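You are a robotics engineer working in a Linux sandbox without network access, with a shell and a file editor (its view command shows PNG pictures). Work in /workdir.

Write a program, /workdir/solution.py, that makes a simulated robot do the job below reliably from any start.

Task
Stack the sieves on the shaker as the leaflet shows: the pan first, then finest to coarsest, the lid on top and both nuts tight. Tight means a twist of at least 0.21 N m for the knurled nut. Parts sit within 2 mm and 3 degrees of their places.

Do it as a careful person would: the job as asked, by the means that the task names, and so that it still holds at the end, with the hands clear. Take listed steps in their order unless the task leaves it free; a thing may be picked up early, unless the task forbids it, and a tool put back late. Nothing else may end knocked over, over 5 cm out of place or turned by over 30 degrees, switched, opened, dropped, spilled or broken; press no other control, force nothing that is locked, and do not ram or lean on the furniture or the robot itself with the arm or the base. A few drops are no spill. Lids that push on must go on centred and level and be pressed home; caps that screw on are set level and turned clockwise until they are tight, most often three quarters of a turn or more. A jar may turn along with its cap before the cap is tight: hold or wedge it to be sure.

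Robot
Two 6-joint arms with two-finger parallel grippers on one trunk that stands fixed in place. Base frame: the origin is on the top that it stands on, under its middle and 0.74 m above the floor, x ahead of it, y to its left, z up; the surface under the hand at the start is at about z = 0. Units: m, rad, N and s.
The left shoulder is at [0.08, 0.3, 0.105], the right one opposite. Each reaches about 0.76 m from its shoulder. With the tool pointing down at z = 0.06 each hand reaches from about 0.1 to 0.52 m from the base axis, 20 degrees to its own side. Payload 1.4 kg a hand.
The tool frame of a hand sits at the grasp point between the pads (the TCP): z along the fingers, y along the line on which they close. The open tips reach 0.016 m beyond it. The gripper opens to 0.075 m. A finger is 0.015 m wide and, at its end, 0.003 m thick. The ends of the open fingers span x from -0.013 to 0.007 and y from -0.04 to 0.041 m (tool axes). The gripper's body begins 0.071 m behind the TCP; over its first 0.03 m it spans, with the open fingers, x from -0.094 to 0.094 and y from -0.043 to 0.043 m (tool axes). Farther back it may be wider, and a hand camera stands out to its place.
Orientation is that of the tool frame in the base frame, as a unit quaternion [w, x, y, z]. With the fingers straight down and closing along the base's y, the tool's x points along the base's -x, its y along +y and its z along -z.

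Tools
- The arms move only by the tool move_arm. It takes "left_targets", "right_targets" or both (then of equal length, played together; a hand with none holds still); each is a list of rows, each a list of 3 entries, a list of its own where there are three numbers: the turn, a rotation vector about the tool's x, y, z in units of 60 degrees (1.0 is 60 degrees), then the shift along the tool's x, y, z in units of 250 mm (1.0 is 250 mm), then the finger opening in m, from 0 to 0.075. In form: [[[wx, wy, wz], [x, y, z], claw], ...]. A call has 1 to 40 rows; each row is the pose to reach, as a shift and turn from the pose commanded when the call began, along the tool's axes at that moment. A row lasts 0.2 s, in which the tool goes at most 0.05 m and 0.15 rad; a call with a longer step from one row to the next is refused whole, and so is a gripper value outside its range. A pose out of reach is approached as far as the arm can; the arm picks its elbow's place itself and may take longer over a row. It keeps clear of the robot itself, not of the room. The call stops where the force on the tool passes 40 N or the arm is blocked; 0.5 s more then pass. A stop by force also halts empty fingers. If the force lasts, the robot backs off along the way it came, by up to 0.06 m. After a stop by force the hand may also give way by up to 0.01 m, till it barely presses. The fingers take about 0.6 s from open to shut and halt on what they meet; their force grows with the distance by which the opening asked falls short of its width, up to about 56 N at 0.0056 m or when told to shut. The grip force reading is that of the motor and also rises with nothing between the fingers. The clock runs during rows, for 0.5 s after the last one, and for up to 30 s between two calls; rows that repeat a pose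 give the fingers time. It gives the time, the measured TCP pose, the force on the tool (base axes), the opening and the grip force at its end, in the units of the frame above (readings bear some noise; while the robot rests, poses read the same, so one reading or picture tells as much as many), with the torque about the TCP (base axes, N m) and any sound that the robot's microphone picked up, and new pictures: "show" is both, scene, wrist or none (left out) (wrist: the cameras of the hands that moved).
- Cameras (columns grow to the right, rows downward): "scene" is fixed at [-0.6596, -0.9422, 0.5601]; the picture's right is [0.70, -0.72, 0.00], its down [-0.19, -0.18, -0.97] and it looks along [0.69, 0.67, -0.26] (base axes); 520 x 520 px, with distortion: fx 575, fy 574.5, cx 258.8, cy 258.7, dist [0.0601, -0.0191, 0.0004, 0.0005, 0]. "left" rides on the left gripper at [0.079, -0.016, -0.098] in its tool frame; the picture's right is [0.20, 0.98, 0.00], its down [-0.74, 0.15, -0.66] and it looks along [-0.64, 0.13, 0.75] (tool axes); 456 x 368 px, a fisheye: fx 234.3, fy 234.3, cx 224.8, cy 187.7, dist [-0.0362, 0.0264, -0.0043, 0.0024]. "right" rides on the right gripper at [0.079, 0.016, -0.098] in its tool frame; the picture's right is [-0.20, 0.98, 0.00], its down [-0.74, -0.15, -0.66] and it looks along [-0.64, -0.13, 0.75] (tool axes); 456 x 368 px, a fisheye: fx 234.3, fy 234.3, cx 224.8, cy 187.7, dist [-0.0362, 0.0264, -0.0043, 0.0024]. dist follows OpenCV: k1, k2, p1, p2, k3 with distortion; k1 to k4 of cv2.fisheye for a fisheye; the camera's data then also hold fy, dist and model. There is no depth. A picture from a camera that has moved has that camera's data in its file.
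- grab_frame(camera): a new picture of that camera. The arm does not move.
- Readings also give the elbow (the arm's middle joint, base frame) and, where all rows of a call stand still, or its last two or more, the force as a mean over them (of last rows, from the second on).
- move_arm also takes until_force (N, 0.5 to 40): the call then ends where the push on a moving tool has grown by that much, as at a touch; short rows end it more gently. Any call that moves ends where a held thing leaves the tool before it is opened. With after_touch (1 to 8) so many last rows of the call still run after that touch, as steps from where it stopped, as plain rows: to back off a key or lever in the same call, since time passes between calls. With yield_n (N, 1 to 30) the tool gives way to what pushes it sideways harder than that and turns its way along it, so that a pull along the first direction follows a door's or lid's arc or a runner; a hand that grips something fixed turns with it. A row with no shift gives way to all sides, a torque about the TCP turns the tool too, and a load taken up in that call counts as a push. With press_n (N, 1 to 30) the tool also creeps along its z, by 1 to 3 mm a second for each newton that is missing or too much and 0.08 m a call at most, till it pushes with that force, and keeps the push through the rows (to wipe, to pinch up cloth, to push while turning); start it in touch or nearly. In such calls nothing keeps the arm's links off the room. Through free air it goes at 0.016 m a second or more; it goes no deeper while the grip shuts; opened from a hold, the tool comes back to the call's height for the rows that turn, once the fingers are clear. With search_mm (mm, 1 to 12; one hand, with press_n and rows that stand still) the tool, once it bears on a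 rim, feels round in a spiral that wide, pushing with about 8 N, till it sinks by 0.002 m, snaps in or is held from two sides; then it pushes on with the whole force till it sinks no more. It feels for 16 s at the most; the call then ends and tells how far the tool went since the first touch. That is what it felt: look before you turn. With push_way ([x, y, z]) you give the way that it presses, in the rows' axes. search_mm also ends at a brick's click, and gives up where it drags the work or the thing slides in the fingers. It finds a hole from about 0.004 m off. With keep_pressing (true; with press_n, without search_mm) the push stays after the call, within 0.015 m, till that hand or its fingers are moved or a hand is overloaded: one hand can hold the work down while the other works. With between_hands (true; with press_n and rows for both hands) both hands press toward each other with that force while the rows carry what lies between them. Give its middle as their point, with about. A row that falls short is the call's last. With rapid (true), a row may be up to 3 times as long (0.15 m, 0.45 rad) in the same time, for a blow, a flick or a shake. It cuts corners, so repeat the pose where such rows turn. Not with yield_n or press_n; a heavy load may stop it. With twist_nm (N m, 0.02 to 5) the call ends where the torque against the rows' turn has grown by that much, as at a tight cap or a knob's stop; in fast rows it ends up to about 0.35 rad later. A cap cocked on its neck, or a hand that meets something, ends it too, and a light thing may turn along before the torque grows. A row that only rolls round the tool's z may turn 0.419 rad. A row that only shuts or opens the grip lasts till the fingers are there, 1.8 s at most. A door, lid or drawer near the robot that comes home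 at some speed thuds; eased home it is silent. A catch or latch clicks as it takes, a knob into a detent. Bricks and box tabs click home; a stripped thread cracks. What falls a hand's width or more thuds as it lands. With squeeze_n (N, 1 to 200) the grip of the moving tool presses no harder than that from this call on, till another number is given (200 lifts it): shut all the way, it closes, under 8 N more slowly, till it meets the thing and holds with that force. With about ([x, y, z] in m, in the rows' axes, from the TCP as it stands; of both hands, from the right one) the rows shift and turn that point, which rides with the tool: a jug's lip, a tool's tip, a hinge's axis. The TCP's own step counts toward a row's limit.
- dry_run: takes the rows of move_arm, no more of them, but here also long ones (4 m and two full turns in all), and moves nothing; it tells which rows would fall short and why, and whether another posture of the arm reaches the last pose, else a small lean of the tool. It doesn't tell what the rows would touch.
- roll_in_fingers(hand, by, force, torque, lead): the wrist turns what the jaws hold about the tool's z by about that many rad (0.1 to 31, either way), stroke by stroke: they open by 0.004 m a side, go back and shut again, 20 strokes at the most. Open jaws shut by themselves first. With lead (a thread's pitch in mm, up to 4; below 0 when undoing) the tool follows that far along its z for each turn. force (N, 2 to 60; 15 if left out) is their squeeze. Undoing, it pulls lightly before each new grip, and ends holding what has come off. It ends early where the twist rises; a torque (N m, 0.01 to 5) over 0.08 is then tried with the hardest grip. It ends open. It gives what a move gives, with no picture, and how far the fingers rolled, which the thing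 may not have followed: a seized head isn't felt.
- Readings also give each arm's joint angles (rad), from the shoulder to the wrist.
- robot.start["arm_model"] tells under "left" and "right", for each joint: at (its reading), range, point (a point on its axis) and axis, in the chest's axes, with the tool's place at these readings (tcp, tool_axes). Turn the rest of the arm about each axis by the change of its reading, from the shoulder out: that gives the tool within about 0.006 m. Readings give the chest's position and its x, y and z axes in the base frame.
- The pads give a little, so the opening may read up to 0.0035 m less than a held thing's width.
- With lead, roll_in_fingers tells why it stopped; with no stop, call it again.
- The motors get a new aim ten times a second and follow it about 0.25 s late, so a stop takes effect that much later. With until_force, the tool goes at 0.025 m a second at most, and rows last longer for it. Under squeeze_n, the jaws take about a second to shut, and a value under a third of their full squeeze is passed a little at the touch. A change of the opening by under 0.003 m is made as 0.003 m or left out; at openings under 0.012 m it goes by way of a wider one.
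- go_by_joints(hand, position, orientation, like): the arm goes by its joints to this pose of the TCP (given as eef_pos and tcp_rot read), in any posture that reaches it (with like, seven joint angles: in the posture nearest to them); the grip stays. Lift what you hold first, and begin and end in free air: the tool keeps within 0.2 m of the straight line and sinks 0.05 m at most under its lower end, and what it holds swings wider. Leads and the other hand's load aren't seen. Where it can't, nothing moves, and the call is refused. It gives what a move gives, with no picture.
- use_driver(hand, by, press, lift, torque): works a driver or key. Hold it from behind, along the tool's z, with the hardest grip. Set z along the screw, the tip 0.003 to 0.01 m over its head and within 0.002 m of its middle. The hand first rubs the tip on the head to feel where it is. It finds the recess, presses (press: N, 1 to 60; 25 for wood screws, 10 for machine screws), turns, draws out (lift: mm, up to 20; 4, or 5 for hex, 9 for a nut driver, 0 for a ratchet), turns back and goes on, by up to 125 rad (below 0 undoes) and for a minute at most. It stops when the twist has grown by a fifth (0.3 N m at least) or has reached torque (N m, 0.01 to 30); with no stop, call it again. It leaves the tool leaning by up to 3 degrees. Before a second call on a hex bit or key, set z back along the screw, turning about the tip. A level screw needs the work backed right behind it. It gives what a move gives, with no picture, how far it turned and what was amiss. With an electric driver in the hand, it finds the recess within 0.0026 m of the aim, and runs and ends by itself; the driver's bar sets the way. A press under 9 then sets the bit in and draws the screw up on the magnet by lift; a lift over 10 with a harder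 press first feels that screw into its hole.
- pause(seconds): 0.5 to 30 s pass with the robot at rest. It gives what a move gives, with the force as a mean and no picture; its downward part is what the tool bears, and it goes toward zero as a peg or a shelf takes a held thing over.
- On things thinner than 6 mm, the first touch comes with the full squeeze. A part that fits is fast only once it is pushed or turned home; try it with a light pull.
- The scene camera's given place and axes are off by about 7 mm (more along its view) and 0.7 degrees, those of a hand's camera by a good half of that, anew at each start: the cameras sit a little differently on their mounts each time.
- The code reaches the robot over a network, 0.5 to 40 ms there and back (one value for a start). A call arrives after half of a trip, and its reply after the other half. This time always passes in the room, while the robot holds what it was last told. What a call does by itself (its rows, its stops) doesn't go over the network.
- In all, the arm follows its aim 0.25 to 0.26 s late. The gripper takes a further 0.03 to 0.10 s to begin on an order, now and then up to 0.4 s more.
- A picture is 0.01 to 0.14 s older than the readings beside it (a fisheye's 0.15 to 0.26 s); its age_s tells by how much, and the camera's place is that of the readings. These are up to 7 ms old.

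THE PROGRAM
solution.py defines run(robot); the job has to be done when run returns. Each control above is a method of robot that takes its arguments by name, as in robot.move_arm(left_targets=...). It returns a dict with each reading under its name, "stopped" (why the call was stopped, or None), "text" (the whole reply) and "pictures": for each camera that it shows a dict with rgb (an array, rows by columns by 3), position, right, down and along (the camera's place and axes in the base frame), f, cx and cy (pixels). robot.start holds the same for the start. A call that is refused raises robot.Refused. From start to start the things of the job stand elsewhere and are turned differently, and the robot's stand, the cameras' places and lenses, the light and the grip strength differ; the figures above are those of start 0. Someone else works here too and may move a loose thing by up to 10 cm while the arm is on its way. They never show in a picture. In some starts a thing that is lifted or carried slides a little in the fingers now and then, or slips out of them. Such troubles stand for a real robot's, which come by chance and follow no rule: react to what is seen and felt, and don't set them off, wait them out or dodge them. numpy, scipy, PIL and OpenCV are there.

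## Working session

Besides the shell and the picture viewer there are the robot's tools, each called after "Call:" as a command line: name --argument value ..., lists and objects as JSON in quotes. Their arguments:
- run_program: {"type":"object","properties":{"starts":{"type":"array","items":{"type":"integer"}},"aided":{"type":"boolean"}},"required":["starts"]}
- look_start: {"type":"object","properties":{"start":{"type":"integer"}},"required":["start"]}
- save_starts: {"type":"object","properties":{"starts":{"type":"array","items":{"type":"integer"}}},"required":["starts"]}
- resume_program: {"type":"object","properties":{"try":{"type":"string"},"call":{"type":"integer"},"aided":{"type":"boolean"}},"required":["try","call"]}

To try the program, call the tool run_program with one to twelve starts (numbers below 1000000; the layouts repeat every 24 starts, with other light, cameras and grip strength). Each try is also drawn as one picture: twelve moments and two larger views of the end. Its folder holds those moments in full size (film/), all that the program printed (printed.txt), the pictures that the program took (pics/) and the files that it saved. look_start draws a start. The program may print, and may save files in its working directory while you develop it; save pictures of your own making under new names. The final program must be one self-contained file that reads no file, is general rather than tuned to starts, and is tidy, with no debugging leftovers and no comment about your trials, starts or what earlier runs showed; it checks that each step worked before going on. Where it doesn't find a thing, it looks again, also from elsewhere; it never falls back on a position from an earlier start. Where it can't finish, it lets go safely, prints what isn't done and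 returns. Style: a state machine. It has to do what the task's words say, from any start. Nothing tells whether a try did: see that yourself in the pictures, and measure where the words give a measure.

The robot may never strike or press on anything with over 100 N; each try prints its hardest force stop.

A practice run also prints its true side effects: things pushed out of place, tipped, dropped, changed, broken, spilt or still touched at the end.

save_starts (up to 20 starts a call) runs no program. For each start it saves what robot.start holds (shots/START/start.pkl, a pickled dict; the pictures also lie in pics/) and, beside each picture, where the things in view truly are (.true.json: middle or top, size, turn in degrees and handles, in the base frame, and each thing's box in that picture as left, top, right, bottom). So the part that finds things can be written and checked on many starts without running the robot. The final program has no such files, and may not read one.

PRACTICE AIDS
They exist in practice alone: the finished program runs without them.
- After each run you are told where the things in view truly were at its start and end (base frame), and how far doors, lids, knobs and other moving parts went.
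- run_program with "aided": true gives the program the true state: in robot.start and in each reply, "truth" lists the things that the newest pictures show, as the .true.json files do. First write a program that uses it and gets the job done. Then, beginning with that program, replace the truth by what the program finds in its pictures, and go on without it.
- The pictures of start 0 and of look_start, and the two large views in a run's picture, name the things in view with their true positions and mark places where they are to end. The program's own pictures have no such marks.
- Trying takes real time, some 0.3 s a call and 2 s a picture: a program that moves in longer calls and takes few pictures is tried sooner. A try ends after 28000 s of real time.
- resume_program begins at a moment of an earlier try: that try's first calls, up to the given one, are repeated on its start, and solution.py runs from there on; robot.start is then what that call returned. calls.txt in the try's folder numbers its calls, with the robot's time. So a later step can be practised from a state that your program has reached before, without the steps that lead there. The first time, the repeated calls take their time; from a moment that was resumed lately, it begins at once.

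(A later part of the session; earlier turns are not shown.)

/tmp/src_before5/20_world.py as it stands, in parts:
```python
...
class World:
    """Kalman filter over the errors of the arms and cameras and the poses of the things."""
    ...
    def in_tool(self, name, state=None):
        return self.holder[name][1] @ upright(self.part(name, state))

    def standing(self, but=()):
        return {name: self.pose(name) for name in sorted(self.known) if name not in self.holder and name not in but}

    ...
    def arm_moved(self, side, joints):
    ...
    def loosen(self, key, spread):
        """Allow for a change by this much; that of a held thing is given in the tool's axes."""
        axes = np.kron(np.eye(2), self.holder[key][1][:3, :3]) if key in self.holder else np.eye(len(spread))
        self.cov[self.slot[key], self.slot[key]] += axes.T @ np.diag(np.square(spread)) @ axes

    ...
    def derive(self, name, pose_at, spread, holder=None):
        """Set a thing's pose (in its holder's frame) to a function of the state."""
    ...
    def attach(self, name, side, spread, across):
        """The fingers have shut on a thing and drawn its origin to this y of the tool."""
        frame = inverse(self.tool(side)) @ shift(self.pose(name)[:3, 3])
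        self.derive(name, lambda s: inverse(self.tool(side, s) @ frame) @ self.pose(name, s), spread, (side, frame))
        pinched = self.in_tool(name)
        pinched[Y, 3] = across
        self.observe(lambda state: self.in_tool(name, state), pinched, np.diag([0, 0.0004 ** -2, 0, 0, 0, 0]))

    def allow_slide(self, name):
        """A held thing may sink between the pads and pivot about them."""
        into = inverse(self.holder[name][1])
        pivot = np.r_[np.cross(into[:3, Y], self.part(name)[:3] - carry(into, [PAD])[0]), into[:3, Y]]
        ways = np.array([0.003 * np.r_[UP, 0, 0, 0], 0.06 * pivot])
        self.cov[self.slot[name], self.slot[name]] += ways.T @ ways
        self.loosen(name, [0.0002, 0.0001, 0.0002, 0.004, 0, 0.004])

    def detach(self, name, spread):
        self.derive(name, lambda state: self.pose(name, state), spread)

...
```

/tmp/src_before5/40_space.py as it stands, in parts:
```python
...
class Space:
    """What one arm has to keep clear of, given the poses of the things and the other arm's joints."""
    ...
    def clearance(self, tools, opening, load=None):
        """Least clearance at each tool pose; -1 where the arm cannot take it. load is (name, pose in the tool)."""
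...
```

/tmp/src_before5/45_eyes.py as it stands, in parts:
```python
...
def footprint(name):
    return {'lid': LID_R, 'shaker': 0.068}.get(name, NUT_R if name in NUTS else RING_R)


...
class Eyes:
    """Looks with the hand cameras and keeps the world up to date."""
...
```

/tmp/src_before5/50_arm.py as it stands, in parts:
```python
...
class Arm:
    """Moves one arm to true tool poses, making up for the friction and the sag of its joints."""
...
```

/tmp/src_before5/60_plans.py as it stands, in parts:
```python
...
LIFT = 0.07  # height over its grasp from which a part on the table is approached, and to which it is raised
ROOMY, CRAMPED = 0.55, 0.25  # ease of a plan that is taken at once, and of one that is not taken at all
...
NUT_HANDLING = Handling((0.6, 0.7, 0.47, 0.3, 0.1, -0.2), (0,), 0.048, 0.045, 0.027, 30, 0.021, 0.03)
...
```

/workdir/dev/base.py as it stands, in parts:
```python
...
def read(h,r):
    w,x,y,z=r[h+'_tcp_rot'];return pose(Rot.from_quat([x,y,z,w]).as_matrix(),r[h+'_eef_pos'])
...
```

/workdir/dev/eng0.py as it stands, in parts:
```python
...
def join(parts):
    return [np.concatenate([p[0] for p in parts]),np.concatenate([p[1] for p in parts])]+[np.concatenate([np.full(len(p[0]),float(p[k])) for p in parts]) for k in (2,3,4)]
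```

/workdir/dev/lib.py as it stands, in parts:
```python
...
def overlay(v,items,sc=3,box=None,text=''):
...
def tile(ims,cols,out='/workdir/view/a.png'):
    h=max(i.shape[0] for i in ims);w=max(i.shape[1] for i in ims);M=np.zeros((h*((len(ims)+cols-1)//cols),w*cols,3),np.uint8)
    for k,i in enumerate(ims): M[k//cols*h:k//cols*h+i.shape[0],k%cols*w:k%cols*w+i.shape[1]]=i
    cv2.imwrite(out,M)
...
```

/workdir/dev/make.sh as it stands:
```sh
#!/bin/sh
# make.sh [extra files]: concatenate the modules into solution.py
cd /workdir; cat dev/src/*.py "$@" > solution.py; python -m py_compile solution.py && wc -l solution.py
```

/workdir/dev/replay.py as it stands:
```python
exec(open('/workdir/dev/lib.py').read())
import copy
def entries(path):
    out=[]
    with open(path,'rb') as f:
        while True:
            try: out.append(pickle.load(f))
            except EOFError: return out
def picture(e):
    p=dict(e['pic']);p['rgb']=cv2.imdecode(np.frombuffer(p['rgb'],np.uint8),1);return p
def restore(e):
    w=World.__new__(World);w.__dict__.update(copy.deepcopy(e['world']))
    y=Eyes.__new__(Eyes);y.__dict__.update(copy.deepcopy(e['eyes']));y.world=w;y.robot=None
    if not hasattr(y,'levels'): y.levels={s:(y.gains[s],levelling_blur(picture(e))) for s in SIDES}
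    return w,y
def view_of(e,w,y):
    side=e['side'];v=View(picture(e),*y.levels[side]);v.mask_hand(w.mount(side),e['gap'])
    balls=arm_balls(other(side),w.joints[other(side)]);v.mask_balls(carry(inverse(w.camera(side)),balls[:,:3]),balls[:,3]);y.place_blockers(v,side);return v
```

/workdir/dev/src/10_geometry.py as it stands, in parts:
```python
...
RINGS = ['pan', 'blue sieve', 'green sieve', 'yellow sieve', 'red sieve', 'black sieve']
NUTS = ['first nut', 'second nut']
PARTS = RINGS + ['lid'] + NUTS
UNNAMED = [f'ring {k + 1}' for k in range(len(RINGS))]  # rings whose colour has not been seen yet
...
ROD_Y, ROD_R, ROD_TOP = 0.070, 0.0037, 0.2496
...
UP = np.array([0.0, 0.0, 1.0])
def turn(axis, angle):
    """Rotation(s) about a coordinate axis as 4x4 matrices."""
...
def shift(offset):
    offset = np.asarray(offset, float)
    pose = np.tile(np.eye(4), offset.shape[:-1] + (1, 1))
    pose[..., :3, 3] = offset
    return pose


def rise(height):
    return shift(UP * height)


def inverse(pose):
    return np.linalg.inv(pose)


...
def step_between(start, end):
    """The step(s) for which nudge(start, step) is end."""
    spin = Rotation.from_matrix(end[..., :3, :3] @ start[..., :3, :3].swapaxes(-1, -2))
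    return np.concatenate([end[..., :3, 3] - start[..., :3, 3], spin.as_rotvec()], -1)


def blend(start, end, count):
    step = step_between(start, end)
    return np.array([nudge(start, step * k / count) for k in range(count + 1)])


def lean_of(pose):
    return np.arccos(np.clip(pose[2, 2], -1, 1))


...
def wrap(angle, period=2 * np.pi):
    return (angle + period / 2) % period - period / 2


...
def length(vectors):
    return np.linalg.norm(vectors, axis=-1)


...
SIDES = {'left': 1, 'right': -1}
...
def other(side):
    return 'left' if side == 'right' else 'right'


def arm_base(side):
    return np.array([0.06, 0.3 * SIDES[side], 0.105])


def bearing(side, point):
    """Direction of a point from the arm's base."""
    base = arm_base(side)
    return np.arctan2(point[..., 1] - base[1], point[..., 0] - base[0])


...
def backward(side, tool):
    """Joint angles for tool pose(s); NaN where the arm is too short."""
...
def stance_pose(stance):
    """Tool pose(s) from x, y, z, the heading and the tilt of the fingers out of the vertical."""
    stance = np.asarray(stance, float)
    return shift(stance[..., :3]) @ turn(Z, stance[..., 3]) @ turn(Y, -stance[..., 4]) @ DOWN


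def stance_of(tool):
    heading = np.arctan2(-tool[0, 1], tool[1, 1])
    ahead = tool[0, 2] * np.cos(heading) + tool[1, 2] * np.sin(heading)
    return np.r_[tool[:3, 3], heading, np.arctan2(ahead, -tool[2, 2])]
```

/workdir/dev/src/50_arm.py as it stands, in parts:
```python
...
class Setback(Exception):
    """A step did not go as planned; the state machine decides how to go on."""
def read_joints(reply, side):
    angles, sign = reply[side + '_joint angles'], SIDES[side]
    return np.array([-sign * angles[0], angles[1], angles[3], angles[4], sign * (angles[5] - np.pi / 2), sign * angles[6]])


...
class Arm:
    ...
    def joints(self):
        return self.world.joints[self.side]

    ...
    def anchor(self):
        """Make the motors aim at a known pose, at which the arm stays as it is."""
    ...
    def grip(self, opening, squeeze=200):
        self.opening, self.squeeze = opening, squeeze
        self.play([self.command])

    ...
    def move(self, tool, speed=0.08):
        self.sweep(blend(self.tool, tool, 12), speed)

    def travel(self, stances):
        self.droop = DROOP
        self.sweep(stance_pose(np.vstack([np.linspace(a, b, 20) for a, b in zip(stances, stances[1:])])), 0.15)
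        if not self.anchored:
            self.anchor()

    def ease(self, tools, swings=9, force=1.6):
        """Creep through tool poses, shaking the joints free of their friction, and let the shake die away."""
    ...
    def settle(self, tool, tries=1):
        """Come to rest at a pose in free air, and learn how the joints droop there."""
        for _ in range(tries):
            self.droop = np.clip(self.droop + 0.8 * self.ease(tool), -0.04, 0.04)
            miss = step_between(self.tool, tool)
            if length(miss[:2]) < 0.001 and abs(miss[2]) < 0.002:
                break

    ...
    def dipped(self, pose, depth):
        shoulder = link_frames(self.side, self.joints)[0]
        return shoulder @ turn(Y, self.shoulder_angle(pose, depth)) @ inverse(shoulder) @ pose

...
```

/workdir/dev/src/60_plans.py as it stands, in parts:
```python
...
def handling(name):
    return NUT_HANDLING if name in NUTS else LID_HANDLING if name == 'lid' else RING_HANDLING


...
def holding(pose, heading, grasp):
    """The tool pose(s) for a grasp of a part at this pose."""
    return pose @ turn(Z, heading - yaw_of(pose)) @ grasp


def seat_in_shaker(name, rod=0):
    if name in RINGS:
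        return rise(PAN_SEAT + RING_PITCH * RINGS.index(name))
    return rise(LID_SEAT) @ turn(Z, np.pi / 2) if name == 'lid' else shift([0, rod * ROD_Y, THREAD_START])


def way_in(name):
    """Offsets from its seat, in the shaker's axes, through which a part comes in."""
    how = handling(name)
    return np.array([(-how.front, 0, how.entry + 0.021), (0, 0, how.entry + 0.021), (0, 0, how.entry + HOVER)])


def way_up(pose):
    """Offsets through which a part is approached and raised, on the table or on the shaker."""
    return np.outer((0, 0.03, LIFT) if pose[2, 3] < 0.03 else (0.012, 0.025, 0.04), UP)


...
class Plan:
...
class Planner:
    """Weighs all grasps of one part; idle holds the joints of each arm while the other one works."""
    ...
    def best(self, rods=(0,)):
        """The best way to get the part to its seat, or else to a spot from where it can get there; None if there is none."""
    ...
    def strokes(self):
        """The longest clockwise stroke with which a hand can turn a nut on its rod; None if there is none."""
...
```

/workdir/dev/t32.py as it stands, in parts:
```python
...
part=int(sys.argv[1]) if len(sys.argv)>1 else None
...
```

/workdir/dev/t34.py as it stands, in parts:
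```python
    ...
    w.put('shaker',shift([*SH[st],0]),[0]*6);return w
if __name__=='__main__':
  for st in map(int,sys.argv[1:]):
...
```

```bash
cd /workdir; cat > dev/src/70_job.py <<'E'
# ------------------------------------------------------------------ the job

EVERYTHING = PARTS + ['shaker']
SIGHTS = [(0.3, -1.0), (0.36, -0.3), (0.34, 0.45), (0.2, 0.8)]  # distance from an arm's base, and bearing outward
MORE_SIGHTS = [(0.2, -1.2), (0.2, -0.5), (0.45, -0.8), (0.48, -0.3), (0.45, 0.2), (0.3, -1.45), (0.33, 0.95), (0.2, 0.2)]
SLID = np.array([0.003, 0.001, 0.003, 0.02, 0.08, 0.02])  # how a part may have shifted in the fingers
LET_GO = np.array([0.0015, 0.0015, 0.0015, 0.025, 0.025, 0.015])  # how it may have shifted as they opened
SEATED = np.array([0.0006, 0.0006, 0.0004, 0.003, 0.003, 0.005])
PROBES = (0, -0.0025, 0.0025, -0.005, 0.005)  # how far ahead of its seat a part is aimed at each try
MOST_SETBACKS, MOST_TRIES = 20, 8


def sight(side, distance, outward):
    return arm_base(side)[:2] + distance * np.array([np.cos(outward), SIDES[side] * np.sin(outward)])


def vantage(side, point):
    """The stance from which an arm has a good view of a point on the table."""
    heading = bearing(side, point)
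    out = np.clip(length(point - arm_base(side)[:2]) - 0.08, 0.17, 0.42)
    height, tilt = (np.interp(out, (0.17, 0.22, 0.42), values) for values in ((0.15, 0.17, 0.19), (0.06, 0.35, 0.5)))
    return np.r_[arm_base(side)[:2] + out * np.array([np.cos(heading), np.sin(heading)]), height, heading, tilt]


def way_ahead(tool):
    """The level direction in which a hand points."""
    return turn(Z, stance_of(tool)[3])[:3, X]


class Job:
    """The state machine: each state does one step, checks it and returns the next state."""

    def __init__(self, robot):
        self.robot = robot
        self.world = World({side: read_joints(robot.start, side) for side in SIDES})
        self.eyes = Eyes(robot, self.world)
        self.arms = {side: Arm(robot, self.world, side) for side in SIDES}
        self.arm = self.arms['left']  # the one at work
        self.parked = set()
        self.plan = None
        self.seated = {}  # part: the rod that it is on, or 0
        self.tight = set()
        self.tries = dict.fromkeys(PARTS, 0)  # how often a part was gone for
        self.misses = 0  # how often the held part did not get into its seat
        self.setbacks = 0
        self.given_up = False

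    def run(self):
        state = self.wake
        while state and self.setbacks < MOST_SETBACKS + 4:
            try:
                state = state()
            except (Setback, self.robot.Refused) as trouble:
                print(f'Setback in {state.__name__}: {trouble}.')
                self.setbacks += 1
                self.given_up |= self.setbacks >= MOST_SETBACKS
                state = self.recover
        self.report()

    def report(self):
        undone = [f'the {name} is not in its place' for name in PARTS if name not in self.seated]
        undone += [f'the {name} is not tight' for name in NUTS if name not in self.tight]
        print('Not done: ' + '; '.join(undone) + '.' if undone else 'The sieves are stacked, and the lid is clamped.')

    # -------------------------------------------------------------- looking and getting about

    def look(self, wanted=()):
        return self.eyes.look(self.arm.side, self.arm.gap, wanted)

    def watch(self, name, spread):
        """Measure a part, allowing for more and more of a shift; returns whether it was seen."""
        for scale in (0, 1, 3) if name in self.world.holder else (1, 3):
            self.world.loosen(name, scale * spread)
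            if name in self.look():
                return True
        return False

    def space(self, side):
        return Space(self.world, side, self.world.standing())

    def planner(self, name, ignore=()):
        idle = {side: self.world.joints[side] if side in self.parked else backward(side, stance_pose(self.berth(side)))
                for side in SIDES}
        return Planner(self.world, name, idle, ignore)

    def is_clear(self, side, tool, margin):
        return self.space(side).clearance(tool[None], self.arms[side].opening)[0] > margin

    def go(self, stance):
        arm = self.arm
        load = [(name, self.world.in_tool(name)) for name in self.world.holder]
        route = self.space(arm.side).route(stance_of(arm.tool), stance, max(arm.gap, arm.opening), *load)
        if route is None:
            raise Setback('there is no clear way')
        self.parked.discard(arm.side)
        arm.travel(route)

    def berth(self, side):
        """Where an arm waits, out of the other one's way."""
        space = Space(self.world, side, self.world.standing())
        space.other = []
        stances = np.array([vantage(side, sight(side, 0.2, outward)) for outward in (0.8, 0.6, 0.4, 0.2, 0)])
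        return stances[space.clearance(stance_pose(stances), 0.075).clip(max=0.025).argmax()]

    def park(self, side):
        if side not in self.parked:
            self.arm = self.arms[side]
            self.go(self.berth(side))
            self.parked.add(side)
            self.look(EVERYTHING)

    def use(self, side):
        self.park(other(side))
        self.arm = self.arms[side]
        return self.arm

    def look_round(self, sights, wanted):
        """Look at one (side, point) after the other until all wanted things are found."""
        for side, point in sights:
            if not self.eyes.lost & set(wanted):
                break
            if self.is_clear(side, stance_pose(vantage(side, point)), 0.02):
                self.use(side).opening = 0.075 if self.arms[side].opening > 0.07 else 0.02
                self.go(vantage(side, point))
                self.look(EVERYTHING)

    # -------------------------------------------------------------- measuring a part against its place

    def is_still_at(self, planned, within):
        """Whether the part that is gone for is seen where it was, with room for the hand."""
        plan = self.plan
        if plan.name not in self.look(EVERYTHING):
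            self.eyes.lost.add(plan.name)
            return False
        pose = self.world.pose(plan.name)
        moved = step_between(planned, pose)
        tools = shift(way_up(pose)) @ holding(pose, plan.heading, plan.grasp)
        return (length(moved[:3]) < within and (plan.name != 'lid' or abs(wrap(moved[5], np.pi)) < 0.12)
                and self.planner(plan.name).ease(plan.side, tools[None], handling(plan.name).opening)[0] > CRAMPED / 2)

    def target(self):
        """The pose at which the plan is to leave its part."""
        plan = self.plan
        if plan.spot is not None:
            return shift([*plan.spot, 0])
        seat = self.world.pose('shaker') @ seat_in_shaker(plan.name, plan.rod)
        if plan.name in RINGS[1:]:
            seat[:2, 3] = (seat[:2, 3] + self.world.pose(RINGS[RINGS.index(plan.name) - 1])[:2, 3]) / 2
        return seat

    def tool_at(self, offset):
        """The tool pose that brings the held part to an offset (in the shaker's axes) from its target."""
        plan = self.plan
        target = shift(self.world.pose('shaker')[:3, :3] @ offset) @ self.target()
        grasp = inverse(self.world.in_tool(plan.name))
        spin = wrap(plan.place_heading - stance_of(target @ grasp)[3])
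        if plan.name == 'lid' and plan.spot is None:
            spin = np.pi * round(spin / np.pi)
        return target @ turn(Z, spin) @ grasp

    def misfit(self, pose):
        """How far the part at this pose is beside its target and above it, and how much it leans."""
        off = inverse(self.target()) @ pose
        aside = length(off[:2, 3])
        if self.plan.name == 'lid':
            aside = length(np.abs(carry(off, [(ROD_Y, 0, 0), (-ROD_Y, 0, 0)])[:, :2]) - (ROD_Y, 0)).max()
        return aside, off[2, 3], lean_of(off)

    def is_home(self, slack):
        """A part that has missed its seat stands high and aslant."""
        aside, above, lean = self.misfit(self.world.pose(self.plan.name))
        if self.plan.name in NUTS:
            return aside < 0.005 * slack and above < 0.005 * slack and lean < 0.25
        return aside < 0.004 * slack and abs(above) < 0.002 * slack and lean < 0.035 * slack

    def is_gripping(self):
        return self.arm.opening == 0 and abs(self.arm.gap - handling(self.plan.name).width) < 0.002 + 0.1 * self.arm.gap

    def check_load(self):
        """Measure how the part lies in the fingers; returns whether it was seen to lie as the plan has it."""
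        name = self.plan.name
        if not self.is_gripping():
            raise Setback(f'the {name} is not in the fingers')
        self.world.allow_slide(name)
        if not self.watch(name, SLID):
            return False
        grasp = inverse(self.world.in_tool(name))
        slid = step_between(holding(np.eye(4), stance_of(grasp)[3], self.plan.grasp), grasp)
        return length(slid[3:]) < 0.25 and abs(slid[2]) < (0.007 if name in NUTS else 0.013)

    # -------------------------------------------------------------- states: finding the things

    def wake(self):
        for side, arm in self.arms.items():
            self.eyes.look(side, arm.gap, EVERYTHING, self.robot.start['pictures'][side])
            arm.anchor()
        return self.draw_back

    def draw_back(self):
        """Bring both hands in towards the robot, with the fingers narrow where they start close to the rods."""
        for side, self.arm in self.arms.items():
            if not self.is_clear(side, self.arm.tool, 0.03):
                self.arm.grip(0.02)
            self.go(vantage(side, sight(side, 0.2, 0)))
            self.arm.grip(0.075)
            self.look(EVERYTHING)
        return self.survey

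    def survey(self):
        self.look_round([(side, sight(side, *place)) for places in (SIGHTS, MORE_SIGHTS) for side in SIDES for place in places],
                        EVERYTHING)
        return self.choose

    def find(self):
        """Look for the missing things, first where they were last seen."""
        wanted = ['shaker'] if 'shaker' in self.eyes.lost else self.next_parts()
        places = [self.world.pose(name)[:2, 3] for name in wanted + UNNAMED if name in self.world.known]
        sights = [(side, place + step) for place in places for side in SIDES for step in ((0, 0), (-0.08, 0.05), (0.08, -0.05))
                  if length(place - arm_base(side)[:2]) < 0.55]
        sights += [(side, sight(side, *place)) for side in SIDES for place in SIGHTS + MORE_SIGHTS]
        self.look_round(sights, wanted)
        if set(wanted) <= self.eyes.lost:
            print(f'The {wanted[0]} is nowhere to be seen.')
            return self.finish
        return self.choose

    def next_parts(self):
        waiting = [name for name in PARTS if name not in self.seated]
        return waiting if set(waiting) <= set(NUTS) else waiting[:1]

    def choose(self):
        """Decide on the next part and on how to take it."""
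        if self.given_up:
            return self.finish
        if not self.next_parts():
            return self.next_nut
        seen = [name for name in self.next_parts() if name not in self.eyes.lost]
        if not seen or 'shaker' in self.eyes.lost:
            return self.find
        rods = [rod for rod in (1, -1) if rod not in self.seated.values()] if seen[0] in NUTS else [0]
        plans = [self.planner(name).best(rods) for name in seen if self.tries[name] < MOST_TRIES]
        self.plan = max(filter(None, plans), key=lambda plan: plan.ease - 0.3 * (plan.spot is not None), default=None)
        if self.plan is None:
            print(f'The {seen[0]} cannot be brought to its place.')
            return self.finish
        self.tries[self.plan.name] += 1
        return self.approach

    # -------------------------------------------------------------- states: moving one part

    def approach(self):
        """Go over the part and make sure that it is still there."""
        plan, arm = self.plan, self.use(self.plan.side)
        arm.opening = handling(plan.name).opening
        planned = self.world.pose(plan.name)
        self.go(stance_of(shift(way_up(planned)[-1]) @ holding(planned, plan.heading, plan.grasp)))
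        return self.take if self.is_still_at(planned, 0.012) else self.choose

    def take(self):
        plan, arm, how = self.plan, self.arm, handling(self.plan.name)
        planned = self.world.pose(plan.name)
        above = rise(0.025) @ holding(planned, plan.heading, plan.grasp)
        arm.move(above)
        arm.settle(above)
        if not self.is_still_at(planned, 0.008):
            return self.retreat
        arm.ease(blend(arm.tool, holding(self.world.pose(plan.name), plan.heading, plan.grasp), 5), 4)
        arm.grip(0, how.squeeze)
        if not self.is_gripping():
            raise Setback(f'the fingers missed the {plan.name}')
        shove = 0.0004 + 0.02 * footprint(plan.name)
        self.world.attach(plan.name, arm.side, [shove, 0.002, shove, 0.01, 0.01, 0.02], inverse(plan.grasp)[Y, 3])
        arm.weight, arm.weight_at = how.weight, carry(self.world.in_tool(plan.name), [0.012 * UP])[0]
        self.eyes.fixed.discard(plan.name)
        self.misses = 0
        return self.lift

    def lift(self):
        """Raise the part straight up, clear of the table or of the seat that it missed."""
        name = self.plan.name
        pose, shaker = self.world.pose(name), self.world.pose('shaker')
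        height = LIFT
        if length(pose[:2, 3] - shaker[:2, 3]) < 0.09:
            height = seat_in_shaker(name)[2, 3] + way_in(name)[1, 2]
        if height > pose[2, 3] + 0.004:
            self.arm.move(rise(height - pose[2, 3]) @ self.arm.tool)
        return self.carry if self.is_fit_to_seat() else self.put_aside

    def is_fit_to_seat(self):
        """A part that lies badly in the fingers is taken anew, but not for ever."""
        lies_well = self.check_load() or self.tries[self.plan.name] > MOST_TRIES / 2
        return lies_well and self.misses < len(PROBES) and not self.given_up

    def put_aside(self):
        """Choose a spot on the table for the held part."""
        if self.plan.spot is None:
            plan = self.planner(self.plan.name).aside(self.plan)
            if plan is None:
                self.misses = 0
                return self.bring_over
            self.plan = plan
        return self.carry

    def carry(self):
        if self.plan.spot is not None:
            self.go(stance_of(self.tool_at(LIFT * UP)))
            return self.set_down
        if self.misfit(self.world.pose(self.plan.name))[0] > 0.015:
            front = way_in(self.plan.name)[0]
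            self.go(stance_of(self.tool_at(front)))
            if not self.is_fit_to_seat():
                return self.put_aside
            self.arm.move(self.tool_at(front), 0.05)
            self.arm.settle(self.tool_at(front))
        return self.bring_over

    def bring_over(self):
        over = self.tool_at(way_in(self.plan.name)[1])
        if length(step_between(self.arm.tool, over)[3:]) > 0.2:
            self.go(stance_of(over))
        self.arm.move(over, 0.05)
        return self.line_up

    def set_down(self):
        self.check_load()
        self.arm.move(self.tool_at(0.015 * UP))
        self.check_load()
        self.arm.ease(blend(self.arm.tool, self.tool_at(-0.004 * UP), 5), 4)
        return self.let_go

    def line_up(self):
        """Hold the part just over its seat, and correct until the camera finds that it will dip in centred."""
        arm, name, entry = self.arm, self.plan.name, handling(self.plan.name).entry
        probe = PROBES[self.misses % len(PROBES)] * way_ahead(arm.tool)
        self.check_load()
        for round_ in range(6):
            hover = arm.dipped(shift(probe) @ self.tool_at(entry * UP), -HOVER)
            if length(step_between(arm.tool, hover)[:3]) > 0.006:
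                arm.move(hover)
            arm.settle(hover, tries=2)
            self.check_load()
            pose = shift(-probe) @ self.world.pose(name)
            aside, _, lean = self.misfit(arm.dipped(pose, self.misfit(pose)[1] - entry))
            if aside < 0.0009 + 0.0003 * round_ and lean < (0.1 if name in NUTS else 0.025 + 0.004 * round_):
                return self.lower
        raise Setback(f'the {name} could not be lined up')

    def lower(self):
        """Dip the part into the mouth of its seat and shake it down, in stages so that a catch is noticed early."""
        arm, name = self.arm, self.plan.name
        arm.dip(self.misfit(self.world.pose(name))[1] - handling(name).entry + 0.003)
        for height in (0.026, -0.005) if name == 'lid' else (-0.002,) if name in NUTS else (-0.005,):
            goal = self.tool_at(height * UP)
            arm.ease(blend(arm.tool, goal, int(length(goal[:3, 3] - arm.tool[:3, 3]) / 0.003) + 2), 4)
            if arm.tool[2, 3] - goal[2, 3] > 0.006 - min(height, 0):
                break
        self.check_load()
        if self.is_home(slack=1.5):
            return self.let_go
        self.misses += 1
        return self.lift

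    def let_go(self):
        """Take the load off the arm, open the fingers and rise clear."""
        arm, plan = self.arm, self.plan
        arm.weight = 0
        arm.ease(arm.tool, 3, 1.0)
        self.world.detach(plan.name, [0] * 6)
        arm.grip(handling(plan.name).release)
        here = arm.tool
        arm.ease(blend(here, rise(0.012) @ here, 3), 2)
        arm.move(rise(0.04 if plan.spot is None else LIFT) @ here)
        return self.inspect

    def inspect(self):
        """Look whether the part has stayed where it was left, if need be also from farther back."""
        arm, name = self.arm, self.plan.name
        self.eyes.fixed.add(name)
        seen = self.watch(name, LET_GO)
        back = shift(0.01 * UP - 0.03 * way_ahead(arm.tool)) @ arm.tool
        if not seen and self.is_clear(arm.side, back, 0.01):
            arm.move(back)
            seen = name in self.look()
        if seen and self.plan.spot is None and self.is_home(slack=1):
            self.seat(name, self.plan.rod)
        else:
            self.eyes.fixed.discard(name)
            if not seen:
                self.eyes.lost.add(name)
        return self.choose

    def seat(self, name, rod):
        print(f'The {name} is in its place.')
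        self.seated[name] = rod
        self.world.derive(name, lambda state: self.world.pose('shaker', state) @ seat_in_shaker(name, rod), SEATED)

    # -------------------------------------------------------------- states: the nuts

    def next_nut(self):
        waiting = [name for name in NUTS if name not in self.tight]
        if not waiting:
            return self.finish
        self.plan = self.planner(waiting[0], RINGS + ['lid']).strokes()
        if self.plan is None:
            print(f'No hand can turn the {waiting[0]}.')
            return self.finish
        return self.reach_nut

    def reach_nut(self):
        plan, arm = self.plan, self.use(self.plan.side)
        arm.opening = NUT_HANDLING.release
        self.go(stance_of(rise(0.03) @ holding(self.world.pose(plan.name), plan.heading, plan.grasp)))
        self.look()
        tool = holding(self.world.pose(plan.name), plan.heading, plan.grasp)
        arm.settle(rise(0.02) @ tool)
        arm.ease(blend(arm.tool, tool, 5), 4)
        return self.turn_nut

    def turn_nut(self):
        return self.finish

    # -------------------------------------------------------------- states: setbacks and the end

    def recover(self):
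        """Find out what the hand holds after a setback."""
        arm = self.arm
        if not arm.anchored:
            arm.anchor()
        for name in list(self.world.holder):
            if self.is_gripping():
                self.misses += 2
                return self.lift
            self.world.detach(name, [0.01] * 6)
            self.eyes.lost.add(name)
            arm.weight = 0
        if arm.opening == 0:
            arm.grip(handling(self.plan.name).opening)
        return self.retreat

    def retreat(self):
        """Get the empty hand clear of what it is close to."""
        arm = self.arm
        higher = rise(0.04) @ arm.tool
        here, there = self.space(arm.side).clearance(np.array([arm.tool, higher]), arm.opening)
        if here < 0.025 and there > here:
            arm.move(higher)
        self.look(EVERYTHING)
        return self.choose

    def finish(self):
        self.given_up = True
        for side in SIDES:
            self.park(side)
        return None


def run(robot):
    Job(robot).run()
E
cat > dev/logger.py <<'E'


# ---- development only
import pickle,copy,time,base64,zlib
np.set_printoptions(precision=4,suppress=True,linewidth=200)
TNAME={'sieve pan':'pan','clamp lid':'lid'};TRUTH=[None];TAG=[''];NOW=[0];JOB=[None];COUNT=[0];CALLS=[0];RESUME=[None]
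def dump(f,e):
    with open(f,'ab') as h: pickle.dump(e,h)
def note(*a):
    with open('notes.txt','a') as f: print(f'{NOW[0]:6.1f}',*a,file=f)
class Counting:
    def __init__(s,r): s.r=r;s.start=r.start;s.Refused=r.Refused
    def __getattr__(s,n):
        f=getattr(s.r,n)
        def g(**k):
            CALLS[0]+=1
            try: return f(**k)
            except s.Refused as e: note('REFUSED',n,str(e)[:200]);raise
        return g
_look=Eyes.look
def look(self,side,gap,wanted=(),picture=None):
    truth=self.robot.start.get('truth')
    if picture is None:
        r=self.robot.grab_frame(camera=side);picture=r['pictures'][side];truth=r.get('truth');NOW[0]=r.get('t') or NOW[0]
    W=copy.deepcopy(self.world.__dict__)
    e=dict(side=side,gap=gap,wanted=list(wanted),truth=truth,t=NOW[0],world=W,eyes={k:copy.deepcopy(v) for k,v in self.__dict__.items() if k not in('robot','world')},tag=TAG[0],
           pic={k:(cv2.imencode('.png',v)[1].tobytes() if k=='rgb' else v) for k,v in picture.items()})
    before=set(self.lost);fits=_look(self,side,gap,wanted,picture);job=JOB[0]
    e['fits']={n:dict(f.__dict__) for n,f in fits.items()};e['after']={n:self.world.pose(n) for n in self.world.known};e['lost']=set(self.lost);e['tool']=self.world.tool(side)
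    dump('log.pkl',e);TRUTH[0]=truth;s=''
    if job and job.plan and job.plan.name in self.world.known:
        n=job.plan.name;P=self.world.pose(n);t=true_thing(n,P[:3,3])
        if TAG[0] in('line_up','lower','let_go','inspect'): a,b,c=job.misfit(P);o=P[:2,3]-job.target()[:2,3];s+=f' | off {1000*o[0]:.1f},{1000*o[1]:.1f} aside {1000*a:.1f} up {1000*b:.1f} lean {np.degrees(c):.1f}'
        if t: s+=f" | true {np.array(t['centre'])} yaw {t['yaw']} tilt {t.get('tilt')}"
    note(f'look{COUNT[0]}',side[0],' '.join(f'{n[:3]}:{f.score:.2f}/{f.surprise:.0f}' for n,f in fits.items()),('LOST '+str(self.lost-before-set(UNNAMED))) if self.lost-before-set(UNNAMED) else '',s);COUNT[0]+=1
    return fits
Eyes.look=look
def true_thing(name,near):
    c=[t for t in TRUTH[0] or [] if TNAME.get(t['name'],t['name'])==('knurled nut' if name in NUTS else name)]
    return min(c,key=lambda t:length(np.array(t['centre'])-near)) if c else None
_take=Arm.take_in
def take_in(self,reply):
    _take(self,reply);NOW[0]=reply.get('t') or NOW[0];TRUTH[0]=reply.get('truth') or TRUTH[0]
    dump('replies.pkl',dict({k:v for k,v in reply.items() if k!='pictures'},side=self.side,tag=TAG[0],command=self.command,tool=self.tool,call=CALLS[0]))
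    if reply.get('stopped'): note('STOPPED',reply['stopped'])
    for line in reply['text'].split('\n'):
        if 'sound' in line or 'heard' in line or 'microphone' in line: note('SOUND',line)
Arm.take_in=take_in
def snapshot(job,state):
    bare=lambda o,*skip:{k:v for k,v in o.__dict__.items() if k not in('robot','world')+skip}
    return dict(call=CALLS[0],t=NOW[0],state=state,job=bare(job,'eyes','arms','arm','plan'),plan=job.plan and job.plan.__dict__,side=job.arm.side,world=job.world.__dict__,eyes=bare(job.eyes),
                arms={s:dict(bare(a),reply={k:v for k,v in a.reply.items() if k not in('pictures','truth','arm_model')}) for s,a in job.arms.items()})
def traced(name):
    f=getattr(Job,name)
    def g(self):
        JOB[0]=self;TAG[0]=name;p=self.plan
        if name!='turn_nut': dump('snaps.pkl',snapshot(self,name))
        note('>',name,f'#{CALLS[0]}',*((p.name,p.side,f'tilt {stance_of(p.grasp)[4]:.2f} h {p.heading:.2f}->{p.place_heading:.2f} ease {p.ease:.2f}',p.rod,p.spot) if name in('approach','reach_nut') else ()))
        try: return f(self)
        except Exception as e: note('EXC',repr(e));raise
    g.__name__=name;setattr(Job,name,g)
def run(robot):
    for n in 'wake draw_back survey find choose approach take lift put_aside carry bring_over set_down line_up lower let_go inspect next_nut reach_nut turn_nut leave_nut review recover retreat finish'.split():
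        if hasattr(Job,n): traced(n)
    robot=Counting(robot)
    if RESUME[0] is None: return Job(robot).run()
    S=pickle.loads(zlib.decompress(base64.b64decode(RESUME[0])));CALLS[0]=S['call'];NOW[0]=S['t'];TRUTH[0]=robot.start.get('truth')
    def no_init(self,robot,world): self.robot,self.world=robot,world
    Eyes.__init__=no_init
    start=robot.start
    robot.start=dict(S['arms'][S['side']]['reply'],**start)
    job=Job(robot);job.__dict__.update(S['job']);job.world.__dict__.update(S['world']);job.eyes.__dict__.update(S['eyes'])
    for s,a in job.arms.items(): a.__dict__.update(S['arms'][s])
    job.arm=job.arms[S['side']];job.plan=S['plan'] and Plan(**S['plan']);job.wake=getattr(job,S['state'])
    note('resumed',start.get('t'),S['t'],[(read_joints(robot.start,s)-job.world.joints[s]) for s in SIDES])
    job.run()
E
cat > dev/mkresume.py <<'E'
# mkresume.py run call [state] -> dev/resume.py
import pickle,sys,base64,zlib
S=[]
with open(f'/workdir/runs/{sys.argv[1]}/snaps.pkl','rb') as f:
    while True:
        try: S.append(pickle.load(f))
        except EOFError: break
c=[s for s in S if s['call']==int(sys.argv[2]) and (len(sys.argv)<4 or s['state']==sys.argv[3])][0]
print(c['call'],c['t'],c['state'])
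open('/workdir/dev/resume.py','w').write('RESUME[0]=%r\n'%base64.b64encode(zlib.compress(pickle.dumps(c))))
E
./dev/make.sh dev/logger.py dev/x21.py; sed -n 1,60p dev/t32.py; cat dev/t33.py; cat dev/show.py
```

```text
1996 solution.py
exec(open('/workdir/dev/replay.py').read())
cases=pickle.load(open('/workdir/dev/ringcases.pkl','rb'));cache={};tot=dict(n=0,scan=0,found=0,named=0,false=0);ims=[]
part=int(sys.argv[1]) if len(sys.argv)>1 else None
for d,k,got in cases[part::2] if part is not None else cases:
    E=cache.setdefault(d,None) or entries(d+'/log.pkl');cache={d:E};e=E[k];side=e['side']
    w0,y=restore(e);w=World(w0.joints)
    for key in w0.slot:
        w.mean[w.slot[key]]=w0.mean[w0.slot[key]]
        for k2 in w0.slot: w.cov[w.slot[key],w.slot[k2]]=w0.cov[w0.slot[key],w0.slot[k2]]
    w.known=w0.known-set(RINGS);y.world=w;y.lost|=set(RINGS+UNNAMED)
    y.look(side,e['gap'],['shaker'],picture(e));v=view_of(e,w,y);cam=w.camera(side)
    peaks=y.scan(v,side,'ring');fits={};y.search(v,side,'ring',fits);y.name_rings(v,side,fits)
    for n,(P,sc) in got.items():
        tot['n']+=1;dist=[length((inverse(cam)@p)[:3,3]-P[:3,3]) for p in peaks]+[1];near=min(dist)<.025;f=[m for m,f in fits.items() if length(f.pose[:3,3]-P[:3,3])<.03]
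        tot['scan']+=near;tot['found']+=bool(f);tot['named']+=n in f
        if not f:
            s=''
            if near:
                g=v.refine('ring',inverse(cam)@peaks[np.argmin(dist)],P,pcov(P,.03,.02));s=f'{g.score:.2f} off {1000*length(g.pose[:3,3]-P[:3,3]):.0f}' if g else 'none'
            print(d[-7:],k,n,f'true {sc:.2f} dist {length(P[:3,3]):.2f} peak {np.argmin(dist)} at {1000*min(dist):.0f}',s)
            c=v.pixels(P[:3,3]).astype(int);x0,y0=np.clip(c-75,0,[456-150,368-150]);ims.append(overlay(v,[('ring',P,None)],2,(x0,y0,x0+150,y0+150),f'{d[-2:]} {k} {n[:5]}'))
    T={}
    for x in E: T.update(truth_poses(x['truth']))
    for m in fits:
        if min(length(w.pose(m)[:2,3]-P[:2,3]) for n,P in T.items() if n in RINGS and (n==m or m in UNNAMED))>.035: tot['false']+=1;print('FALSE',d[-7:],k,m,w.pose(m)[:3,3],fits[m].score)
print(tot)
if ims: tile(ims[:24],6,f'/workdir/view/{"ab"[part or 0]}.png')
exec(open('/workdir/dev/replay.py').read())
# search for nuts / lid alone
kind=sys.argv[1];names=['lid'] if kind=='lid' else NUTS;kind=names[0];tot=dict(n=0,scan=0,found=0,false=0);ims=[]
for d in sorted(glob.glob('/workdir/runs/018_*')):
    E=entries(d+'/log.pkl');T=[]
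    for e in E:
        for n,P in truth_poses(e['truth']).items():
            if n in names and all(length(P[:2,3]-Q[:2,3])>.01 for Q in T): T.append(P)
    for k,e in enumerate(E):
        side=e['side'];w0,y=restore(e);w=World(w0.joints)
        for key in w0.slot:
            w.mean[w.slot[key]]=w0.mean[w0.slot[key]]
            for k2 in w0.slot: w.cov[w.slot[key],w.slot[k2]]=w0.cov[w0.slot[key],w0.slot[k2]]
        w.known=w0.known-set(names);y.world=w;y.lost|=set(names+UNNAMED)
        y.look(side,e['gap'],['shaker'],picture(e));v=view_of(e,w,y);cam=w.camera(side);got=[]
        for P in T:
            ex,cov=w.expect(lambda s:inverse(w.camera(side,s))@P);cov+=pcov(ex,.005,.005)
            if v.share(kind,ex)<.6 or length(ex[:3,3])>.5: continue
            f=v.fit(kind,ex,cov);got.append((f.pose,f.score) if f else (ex,0))
        peaks=y.scan(v,side,kind);fits={};y.search(v,side,kind,fits)
        for P,sc in got:
            tot['n']+=1;dist=[length((inverse(cam)@p)[:3,3]-P[:3,3]) for p in peaks]+[1];near=min(dist)<.025;f=[m for m,f in fits.items() if length(f.pose[:3,3]-P[:3,3])<.04]
            tot['scan']+=near;tot['found']+=bool(f)
            if not f:
                top,around=(v.colours(carry(P,points)) for points in (0.009*CIRCLE+NUT_H*UP,0.03*CIRCLE))
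                print(d[-7:],k,f'true {sc:.2f} dist {length(P[:3,3]):.2f} peak {np.argmin(dist)} at {1000*min(dist):.0f}',np.median(top,0).round(2),is_brass(top).mean().round(2),np.median(around,0).round(2))
                c=v.pixels(P[:3,3]).astype(int);h=25 if kind in NUTS else 75;x0,y0=np.clip(c-h,0,[456-2*h,368-2*h]);ims.append(overlay(v,[(kind,P,None)],150//h,(x0,y0,x0+2*h,y0+2*h),f'{d[-2:]} {k}'))
        for m in fits:
            if min(length(w.pose(m)[:2,3]-P[:2,3]) for P in T)>.04: tot['false']+=1;print('FALSE',d[-7:],k,m,w.pose(m)[:3,3],fits[m].score)
print(tot)
if ims: tile(ims[:24],6,f'/workdir/view/{"a" if kind=="lid" else "b"}.png')
# show.py run looks... [box=x0,y0,x1,y1] [sc=2] [cols=2] [raw]
exec(open('/workdir/dev/replay.py').read())
d=sys.argv[1];opt=dict(a.split('=') for a in sys.argv[2:] if '=' in a);ks=[int(a) for a in sys.argv[2:] if a.isdigit()]
E=entries('/workdir/runs/'+d+'/log.pkl');ims=[];box=tuple(map(int,opt['box'].split(','))) if 'box' in opt else None;sc=int(opt.get('sc',2))
for k in ks:
    e=E[k];w,y=restore(e);v=view_of(e,w,y)
    if 'raw' in sys.argv: ims.append(overlay(v,[],sc,box,text=f"{k} {e['tag']}"))
    if 'rawonly' in sys.argv: ims.append(overlay(v,[],sc,box,text=f"{k} {e['tag']}"));continue
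    ims.append(overlay(v,[(n,f['pose'],None) for n,f in e['fits'].items()],sc,box,text=f"{k} {e['side']} "+' '.join(n[:3] for n in e['fits'])))
tile(ims,int(opt.get('cols',2)))
```

```bash
cd /workdir; export OMP_NUM_THREADS=1 OPENBLAS_NUM_THREADS=1; cat > dev/t43.py <<'E'
# replay held sequences with the current code: t43.py run first last
exec(open('/workdir/dev/replay.py').read())
def replay(d,k0,k1,show=True):
    E=entries(f'runs/{d}/log.pkl');R=entries(f'runs/{d}/replies.pkl');w,y=restore(E[k0]);side=E[k0]['side'];ims=[];obs=[]
    y.look(side,E[k0]['gap'],(),picture(E[k0]));name=list(E[k0+1]['world']['holder'])[0]
    r=[r for r in R if r['t']>E[k0]['t'] and r['tag']=='take'][1];w.arm_moved(side,read_joints(r,side))
    across=np.sign((inverse(w.tool(side))@w.pose(name))[1,3])*.05*(name in RINGS);sh=.0004+.02*footprint(name)
    w.attach(name,side,[sh,.002,sh,.01,.01,.02],across);y.fixed.discard(name);P=w.in_tool(name);print(d,name,'prior',(P[:3,3]*1000).round(1),P[:3,2].round(3))
    for k in range(k0+1,k1+1):
        e=E[k]
        if name not in e['world']['holder']: break
        w.arm_moved(side,e['world']['joints'][side]);w.allow_slide(name)
        for sc in (0,1,3):
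            w.loosen(name,sc*SLID);fits=y.look(side,e['gap'],(),picture(e))
            if name in fits: break
        P=w.in_tool(name);off=(inverse(w.pose('shaker'))@w.pose(name));t=[np.array(t['centre']) for t in e['truth'] if TNAME.get(t['name'],t['name'])==('knurled nut' if name in NUTS else name)]
        c=carry(w.pose(name),[[0,0,.0075 if name in NUTS else .019 if name=='lid' else .017]])[0];t=min(t,key=lambda t:length(t-c)) if t else c*np.nan
        print('  ',k,e['tag'],sc,(P[:3,3]*1000).round(1),P[:3,2].round(3),'%.2f/%.0f'%(fits[name].score,fits[name].surprise) if name in fits else '--','err',((c-t)*1000).round(1),'shaker',(w.pose('shaker')[:3,3]*1000).round(1))
        v=view_of(e,w,y);obs.append((v,name,v.blockers[name],e))
        if show: ims.append(overlay(v,[(name,v.blockers[name],None)],2,text=f'{k}'))
    return ims,obs
if __name__=='__main__':
    ims,_=replay(sys.argv[1],int(sys.argv[2]),int(sys.argv[3]));tile(ims[::max(1,len(ims)//4)][:4],2)
E
grep -n "take\|> lift" runs/019_start16/notes.txt | head; sed -n 1,50p runs/019_start16/notes.txt | cut -c1-200; python dev/t43.py 019_start16 6 20
```

```text
12:  28.7 > take
14:  41.3 > lift
24:  81.9 > lift
32: 103.3 > lift
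40: 120.6 > lift
48: 137.7 > lift
60: 165.2 > lift
71: 183.8 > lift
82: 202.1 > lift
93: 225.2 > lift
   0.0 > wake
   0.0 look0 l bla:0.91/1 yel:0.87/1  
   8.6 look1 r sha:0.88/1 lid:0.68/1 fir:0.82/0 sec:0.91/0  
  12.4 > draw_back
  15.6 look2 l yel:0.76/1 bla:0.87/0 red:0.83/0 blu:0.90/1  
  20.5 look3 r lid:0.72/1 sha:0.83/2 bla:0.79/1 pan:0.86/7 gre:0.87/0  
  20.5 > survey
  20.5 > choose
  20.5 > approach pan right tilt 0.62 h -1.31->1.13 ease 1.00 0 None
  24.6 look4 l red:0.86/1 yel:0.82/1   | true [ 0.23  -0.358  0.017] yaw -20.0 tilt 0
  28.7 look5 r pan:0.74/3 lid:0.86/1   | true [ 0.23  -0.358  0.017] yaw -20.0 tilt 0
  28.7 > take
  35.5 look6 r pan:0.74/1 lid:0.83/1   | true [ 0.23  -0.358  0.017] yaw -20.0 tilt 0
  41.3 > lift
  43.6 look7 r pan:0.68/0 lid:0.86/0   | true [ 0.229 -0.357  0.086] yaw -22.0 tilt 1
  43.6 > carry
  49.7 look8 r pan:0.68/1 blu:0.79/1 red:0.81/2 sha:0.87/3   | true [ 0.291 -0.1    0.084] yaw 117.0 tilt 3
  55.2 > line_up
  55.2 look9 r pan:0.69/0 blu:0.82/2 red:0.82/1 sha:0.86/1 yel:0.83/1   | off -4.3,-1.5 aside 4.5 up 22.7 lean 1.3 | true [ 0.362 -0.092  0.088] yaw 119.0 tilt 1
  66.2 look10 r pan:0.72/0 blu:0.82/1 red:0.83/0 sha:0.84/1 yel:0.83/0   | off 1.5,-2.8 aside 3.2 up 13.3 lean 0.3 | true [ 0.366 -0.093  0.079] yaw 118.0 tilt 1
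  75.5 look11 r pan:0.69/0 blu:0.81/0 red:0.84/0 sha:0.85/1 yel:0.82/0   | off 0.6,-0.5 aside 0.8 up 15.8 lean 0.1 | true [ 0.364 -0.092  0.081] yaw 118.0 tilt 1
  75.5 > lower
  81.9 look12 r pan:0.72/0 blu:0.82/0 red:0.83/0 sha:0.80/0 yel:0.85/0   | off 5.6,1.5 aside 5.8 up -1.0 lean 1.3 | true [ 0.367 -0.09   0.065] yaw 118.0 tilt 1
  81.9 > lift
  84.0 look13 r pan:0.72/0 blu:0.82/1 red:0.84/0 sha:0.83/1 yel:0.83/0   | true [ 0.367 -0.091  0.09 ] yaw 118.0 tilt 1
  84.0 > carry
  85.8 > line_up
  85.8 look14 r pan:0.74/0 blu:0.82/1 red:0.83/0 sha:0.83/1 yel:0.85/0   | off 0.3,0.3 aside 0.4 up 26.0 lean 0.4 | true [ 0.361 -0.091  0.093] yaw 118.0 tilt 2
  96.8 look15 r pan:0.73/0 blu:0.83/0 red:0.81/0 sha:0.84/1 yel:0.84/0   | off -0.2,-0.8 aside 0.8 up 15.9 lean 0.2 | true [ 0.36  -0.093  0.083] yaw 118.0 tilt 2
  96.8 > lower
 103.3 look16 r pan:0.72/0 blu:0.82/0 red:0.85/0 sha:0.81/0 yel:0.83/0   | off 4.7,2.7 aside 5.4 up 6.6 lean 1.9 | true [ 0.364 -0.09   0.073] yaw 118.0 tilt 2
 103.3 > lift
 105.5 look17 r pan:0.72/0 blu:0.82/0 red:0.82/0 sha:0.81/1 yel:0.82/0 fir:0.53/1   | true [ 0.364 -0.09   0.093] yaw 118.0 tilt 1
 105.5 > carry
 107.8 > line_up
 107.8 look18 r pan:0.73/0 blu:0.82/0 red:0.83/0 sha:0.84/0 yel:0.83/0   | off 0.4,-0.7 aside 0.8 up 27.6 lean 0.2 | true [ 0.36  -0.093  0.095] yaw 118.0 tilt 1
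 114.2 look19 r pan:0.71/0 blu:0.83/0 red:0.83/0 sha:0.84/1 yel:0.85/0   | off -0.2,0.8 aside 0.8 up 15.7 lean 0.2 | true [ 0.359 -0.092  0.083] yaw 119.0 tilt 1
 114.2 > lower
 120.6 look20 r pan:0.71/0 blu:0.82/1 red:0.83/0 sha:0.80/1 yel:0.83/0   | off 4.6,2.1 aside 5.0 up 6.9 lean 2.1 | true [ 0.363 -0.09   0.074] yaw 118.0 tilt 2
 120.6 > lift
 122.7 look21 r pan:0.71/0 blu:0.82/1 red:0.83/0 sha:0.83/1 yel:0.84/0   | true [ 0.362 -0.091  0.093] yaw 118.0 tilt 2
 122.7 > carry
 124.7 > line_up
 124.7 look22 r pan:0.73/0 blu:0.83/1 red:0.83/0 sha:0.84/1 yel:0.84/0   | off -1.3,-0.7 aside 1.4 up 30.5 lean 0.4 | true [ 0.358 -0.093  0.097] yaw 118.0 tilt 1
 131.2 look23 r pan:0.71/0 blu:0.83/0 red:0.84/0 sha:0.84/1 yel:0.84/0   | off -0.0,0.1 aside 0.2 up 14.6 lean 0.2 | true [ 0.359 -0.092  0.081] yaw 118.0 tilt 1
 131.2 > lower
 137.7 look24 r pan:0.69/0 blu:0.82/0 red:0.83/0 sha:0.82/0 yel:0.83/0   | off 6.1,2.3 aside 6.5 up 6.4 lean 1.8 | true [ 0.365 -0.09   0.073] yaw 118.0 tilt 2
 137.7 > lift
 140.0 look25 r pan:0.70/0 blu:0.82/0 red:0.84/0 sha:0.82/0 yel:0.82/0   | true [ 0.364 -0.091  0.093] yaw 118.0 tilt 2
 140.0 > carry
019_start16 pan prior [ 14.3 -50.   27.8] [-0.581 -0.009 -0.814]
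   7 lift 0 [ 15.4 -49.9  27. ] [-0.583  0.007 -0.812] 0.59/2 err [ 3.8 -2.2 -0. ] shaker [368.9 -92.    0. ]
   8 carry 0 [ 15.6 -49.9  26.3] [-0.58   0.008 -0.814] 0.65/1 err [ 0.3 -1.8 -0.5] shaker [368.9 -91.3   0. ]
   9 line_up 0 [ 15.7 -49.8  26.3] [-0.582  0.007 -0.813] 0.71/1 err [-0.6 -1.4 -0.2] shaker [368.5 -91.5   0.1]
   10 line_up 0 [ 15.8 -49.8  26.2] [-0.582  0.006 -0.813] 0.75/0 err [-0.2 -2.1 -0.4] shaker [368.4 -91.5   0.1]
   11 line_up 0 [ 15.8 -49.7  26.2] [-0.582  0.006 -0.813] 0.74/0 err [-0.2 -1.2  0.3] shaker [368.4 -91.5   0.1]
   12 lower 0 [ 15.8 -49.7  26.1] [-0.583  0.007 -0.813] 0.73/0 err [-0.  -1.7 -0.1] shaker [368.3 -91.5   0.1]
   13 lift 0 [ 15.9 -49.7  26.1] [-0.584  0.007 -0.812] 0.74/0 err [-0.7 -1.3 -0.4] shaker [368.3 -91.5   0.1]
   14 line_up 0 [ 15.8 -49.7  26.1] [-0.582  0.007 -0.813] 0.73/0 err [-0.  -2.1 -0.4] shaker [368.3 -91.5   0.1]
   15 line_up 0 [ 15.9 -49.7  26.1] [-0.583  0.006 -0.813] 0.74/0 err [-0.1 -1.5 -0.5] shaker [368.3 -91.5   0.2]
   16 lower 0 [ 15.9 -49.6  25.9] [-0.585  0.008 -0.811] 0.71/0 err [-0.3 -1.5  0.1] shaker [368.3 -91.5   0.2]
   17 lift 0 [ 16.1 -49.7  26. ] [-0.587  0.008 -0.81 ] 0.72/0 err [-0.2 -1.6  0.3] shaker [368.3 -91.6   0.2]
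   18 line_up 0 [ 16.  -49.7  26. ] [-0.584  0.007 -0.811] 0.72/0 err [-0.5 -1.7 -0.5] shaker [368.3 -91.6   0.2]
   19 line_up 0 [ 16.  -49.6  26. ] [-0.584  0.006 -0.812] 0.74/0 err [-0.3 -1.4 -0.2] shaker [368.3 -91.6   0.2]
   20 lower 0 [ 15.9 -49.6  25.7] [-0.585  0.008 -0.811] 0.73/1 err [-0.3 -2.4 -0.4] shaker [368.3 -91.6   0.2]
```

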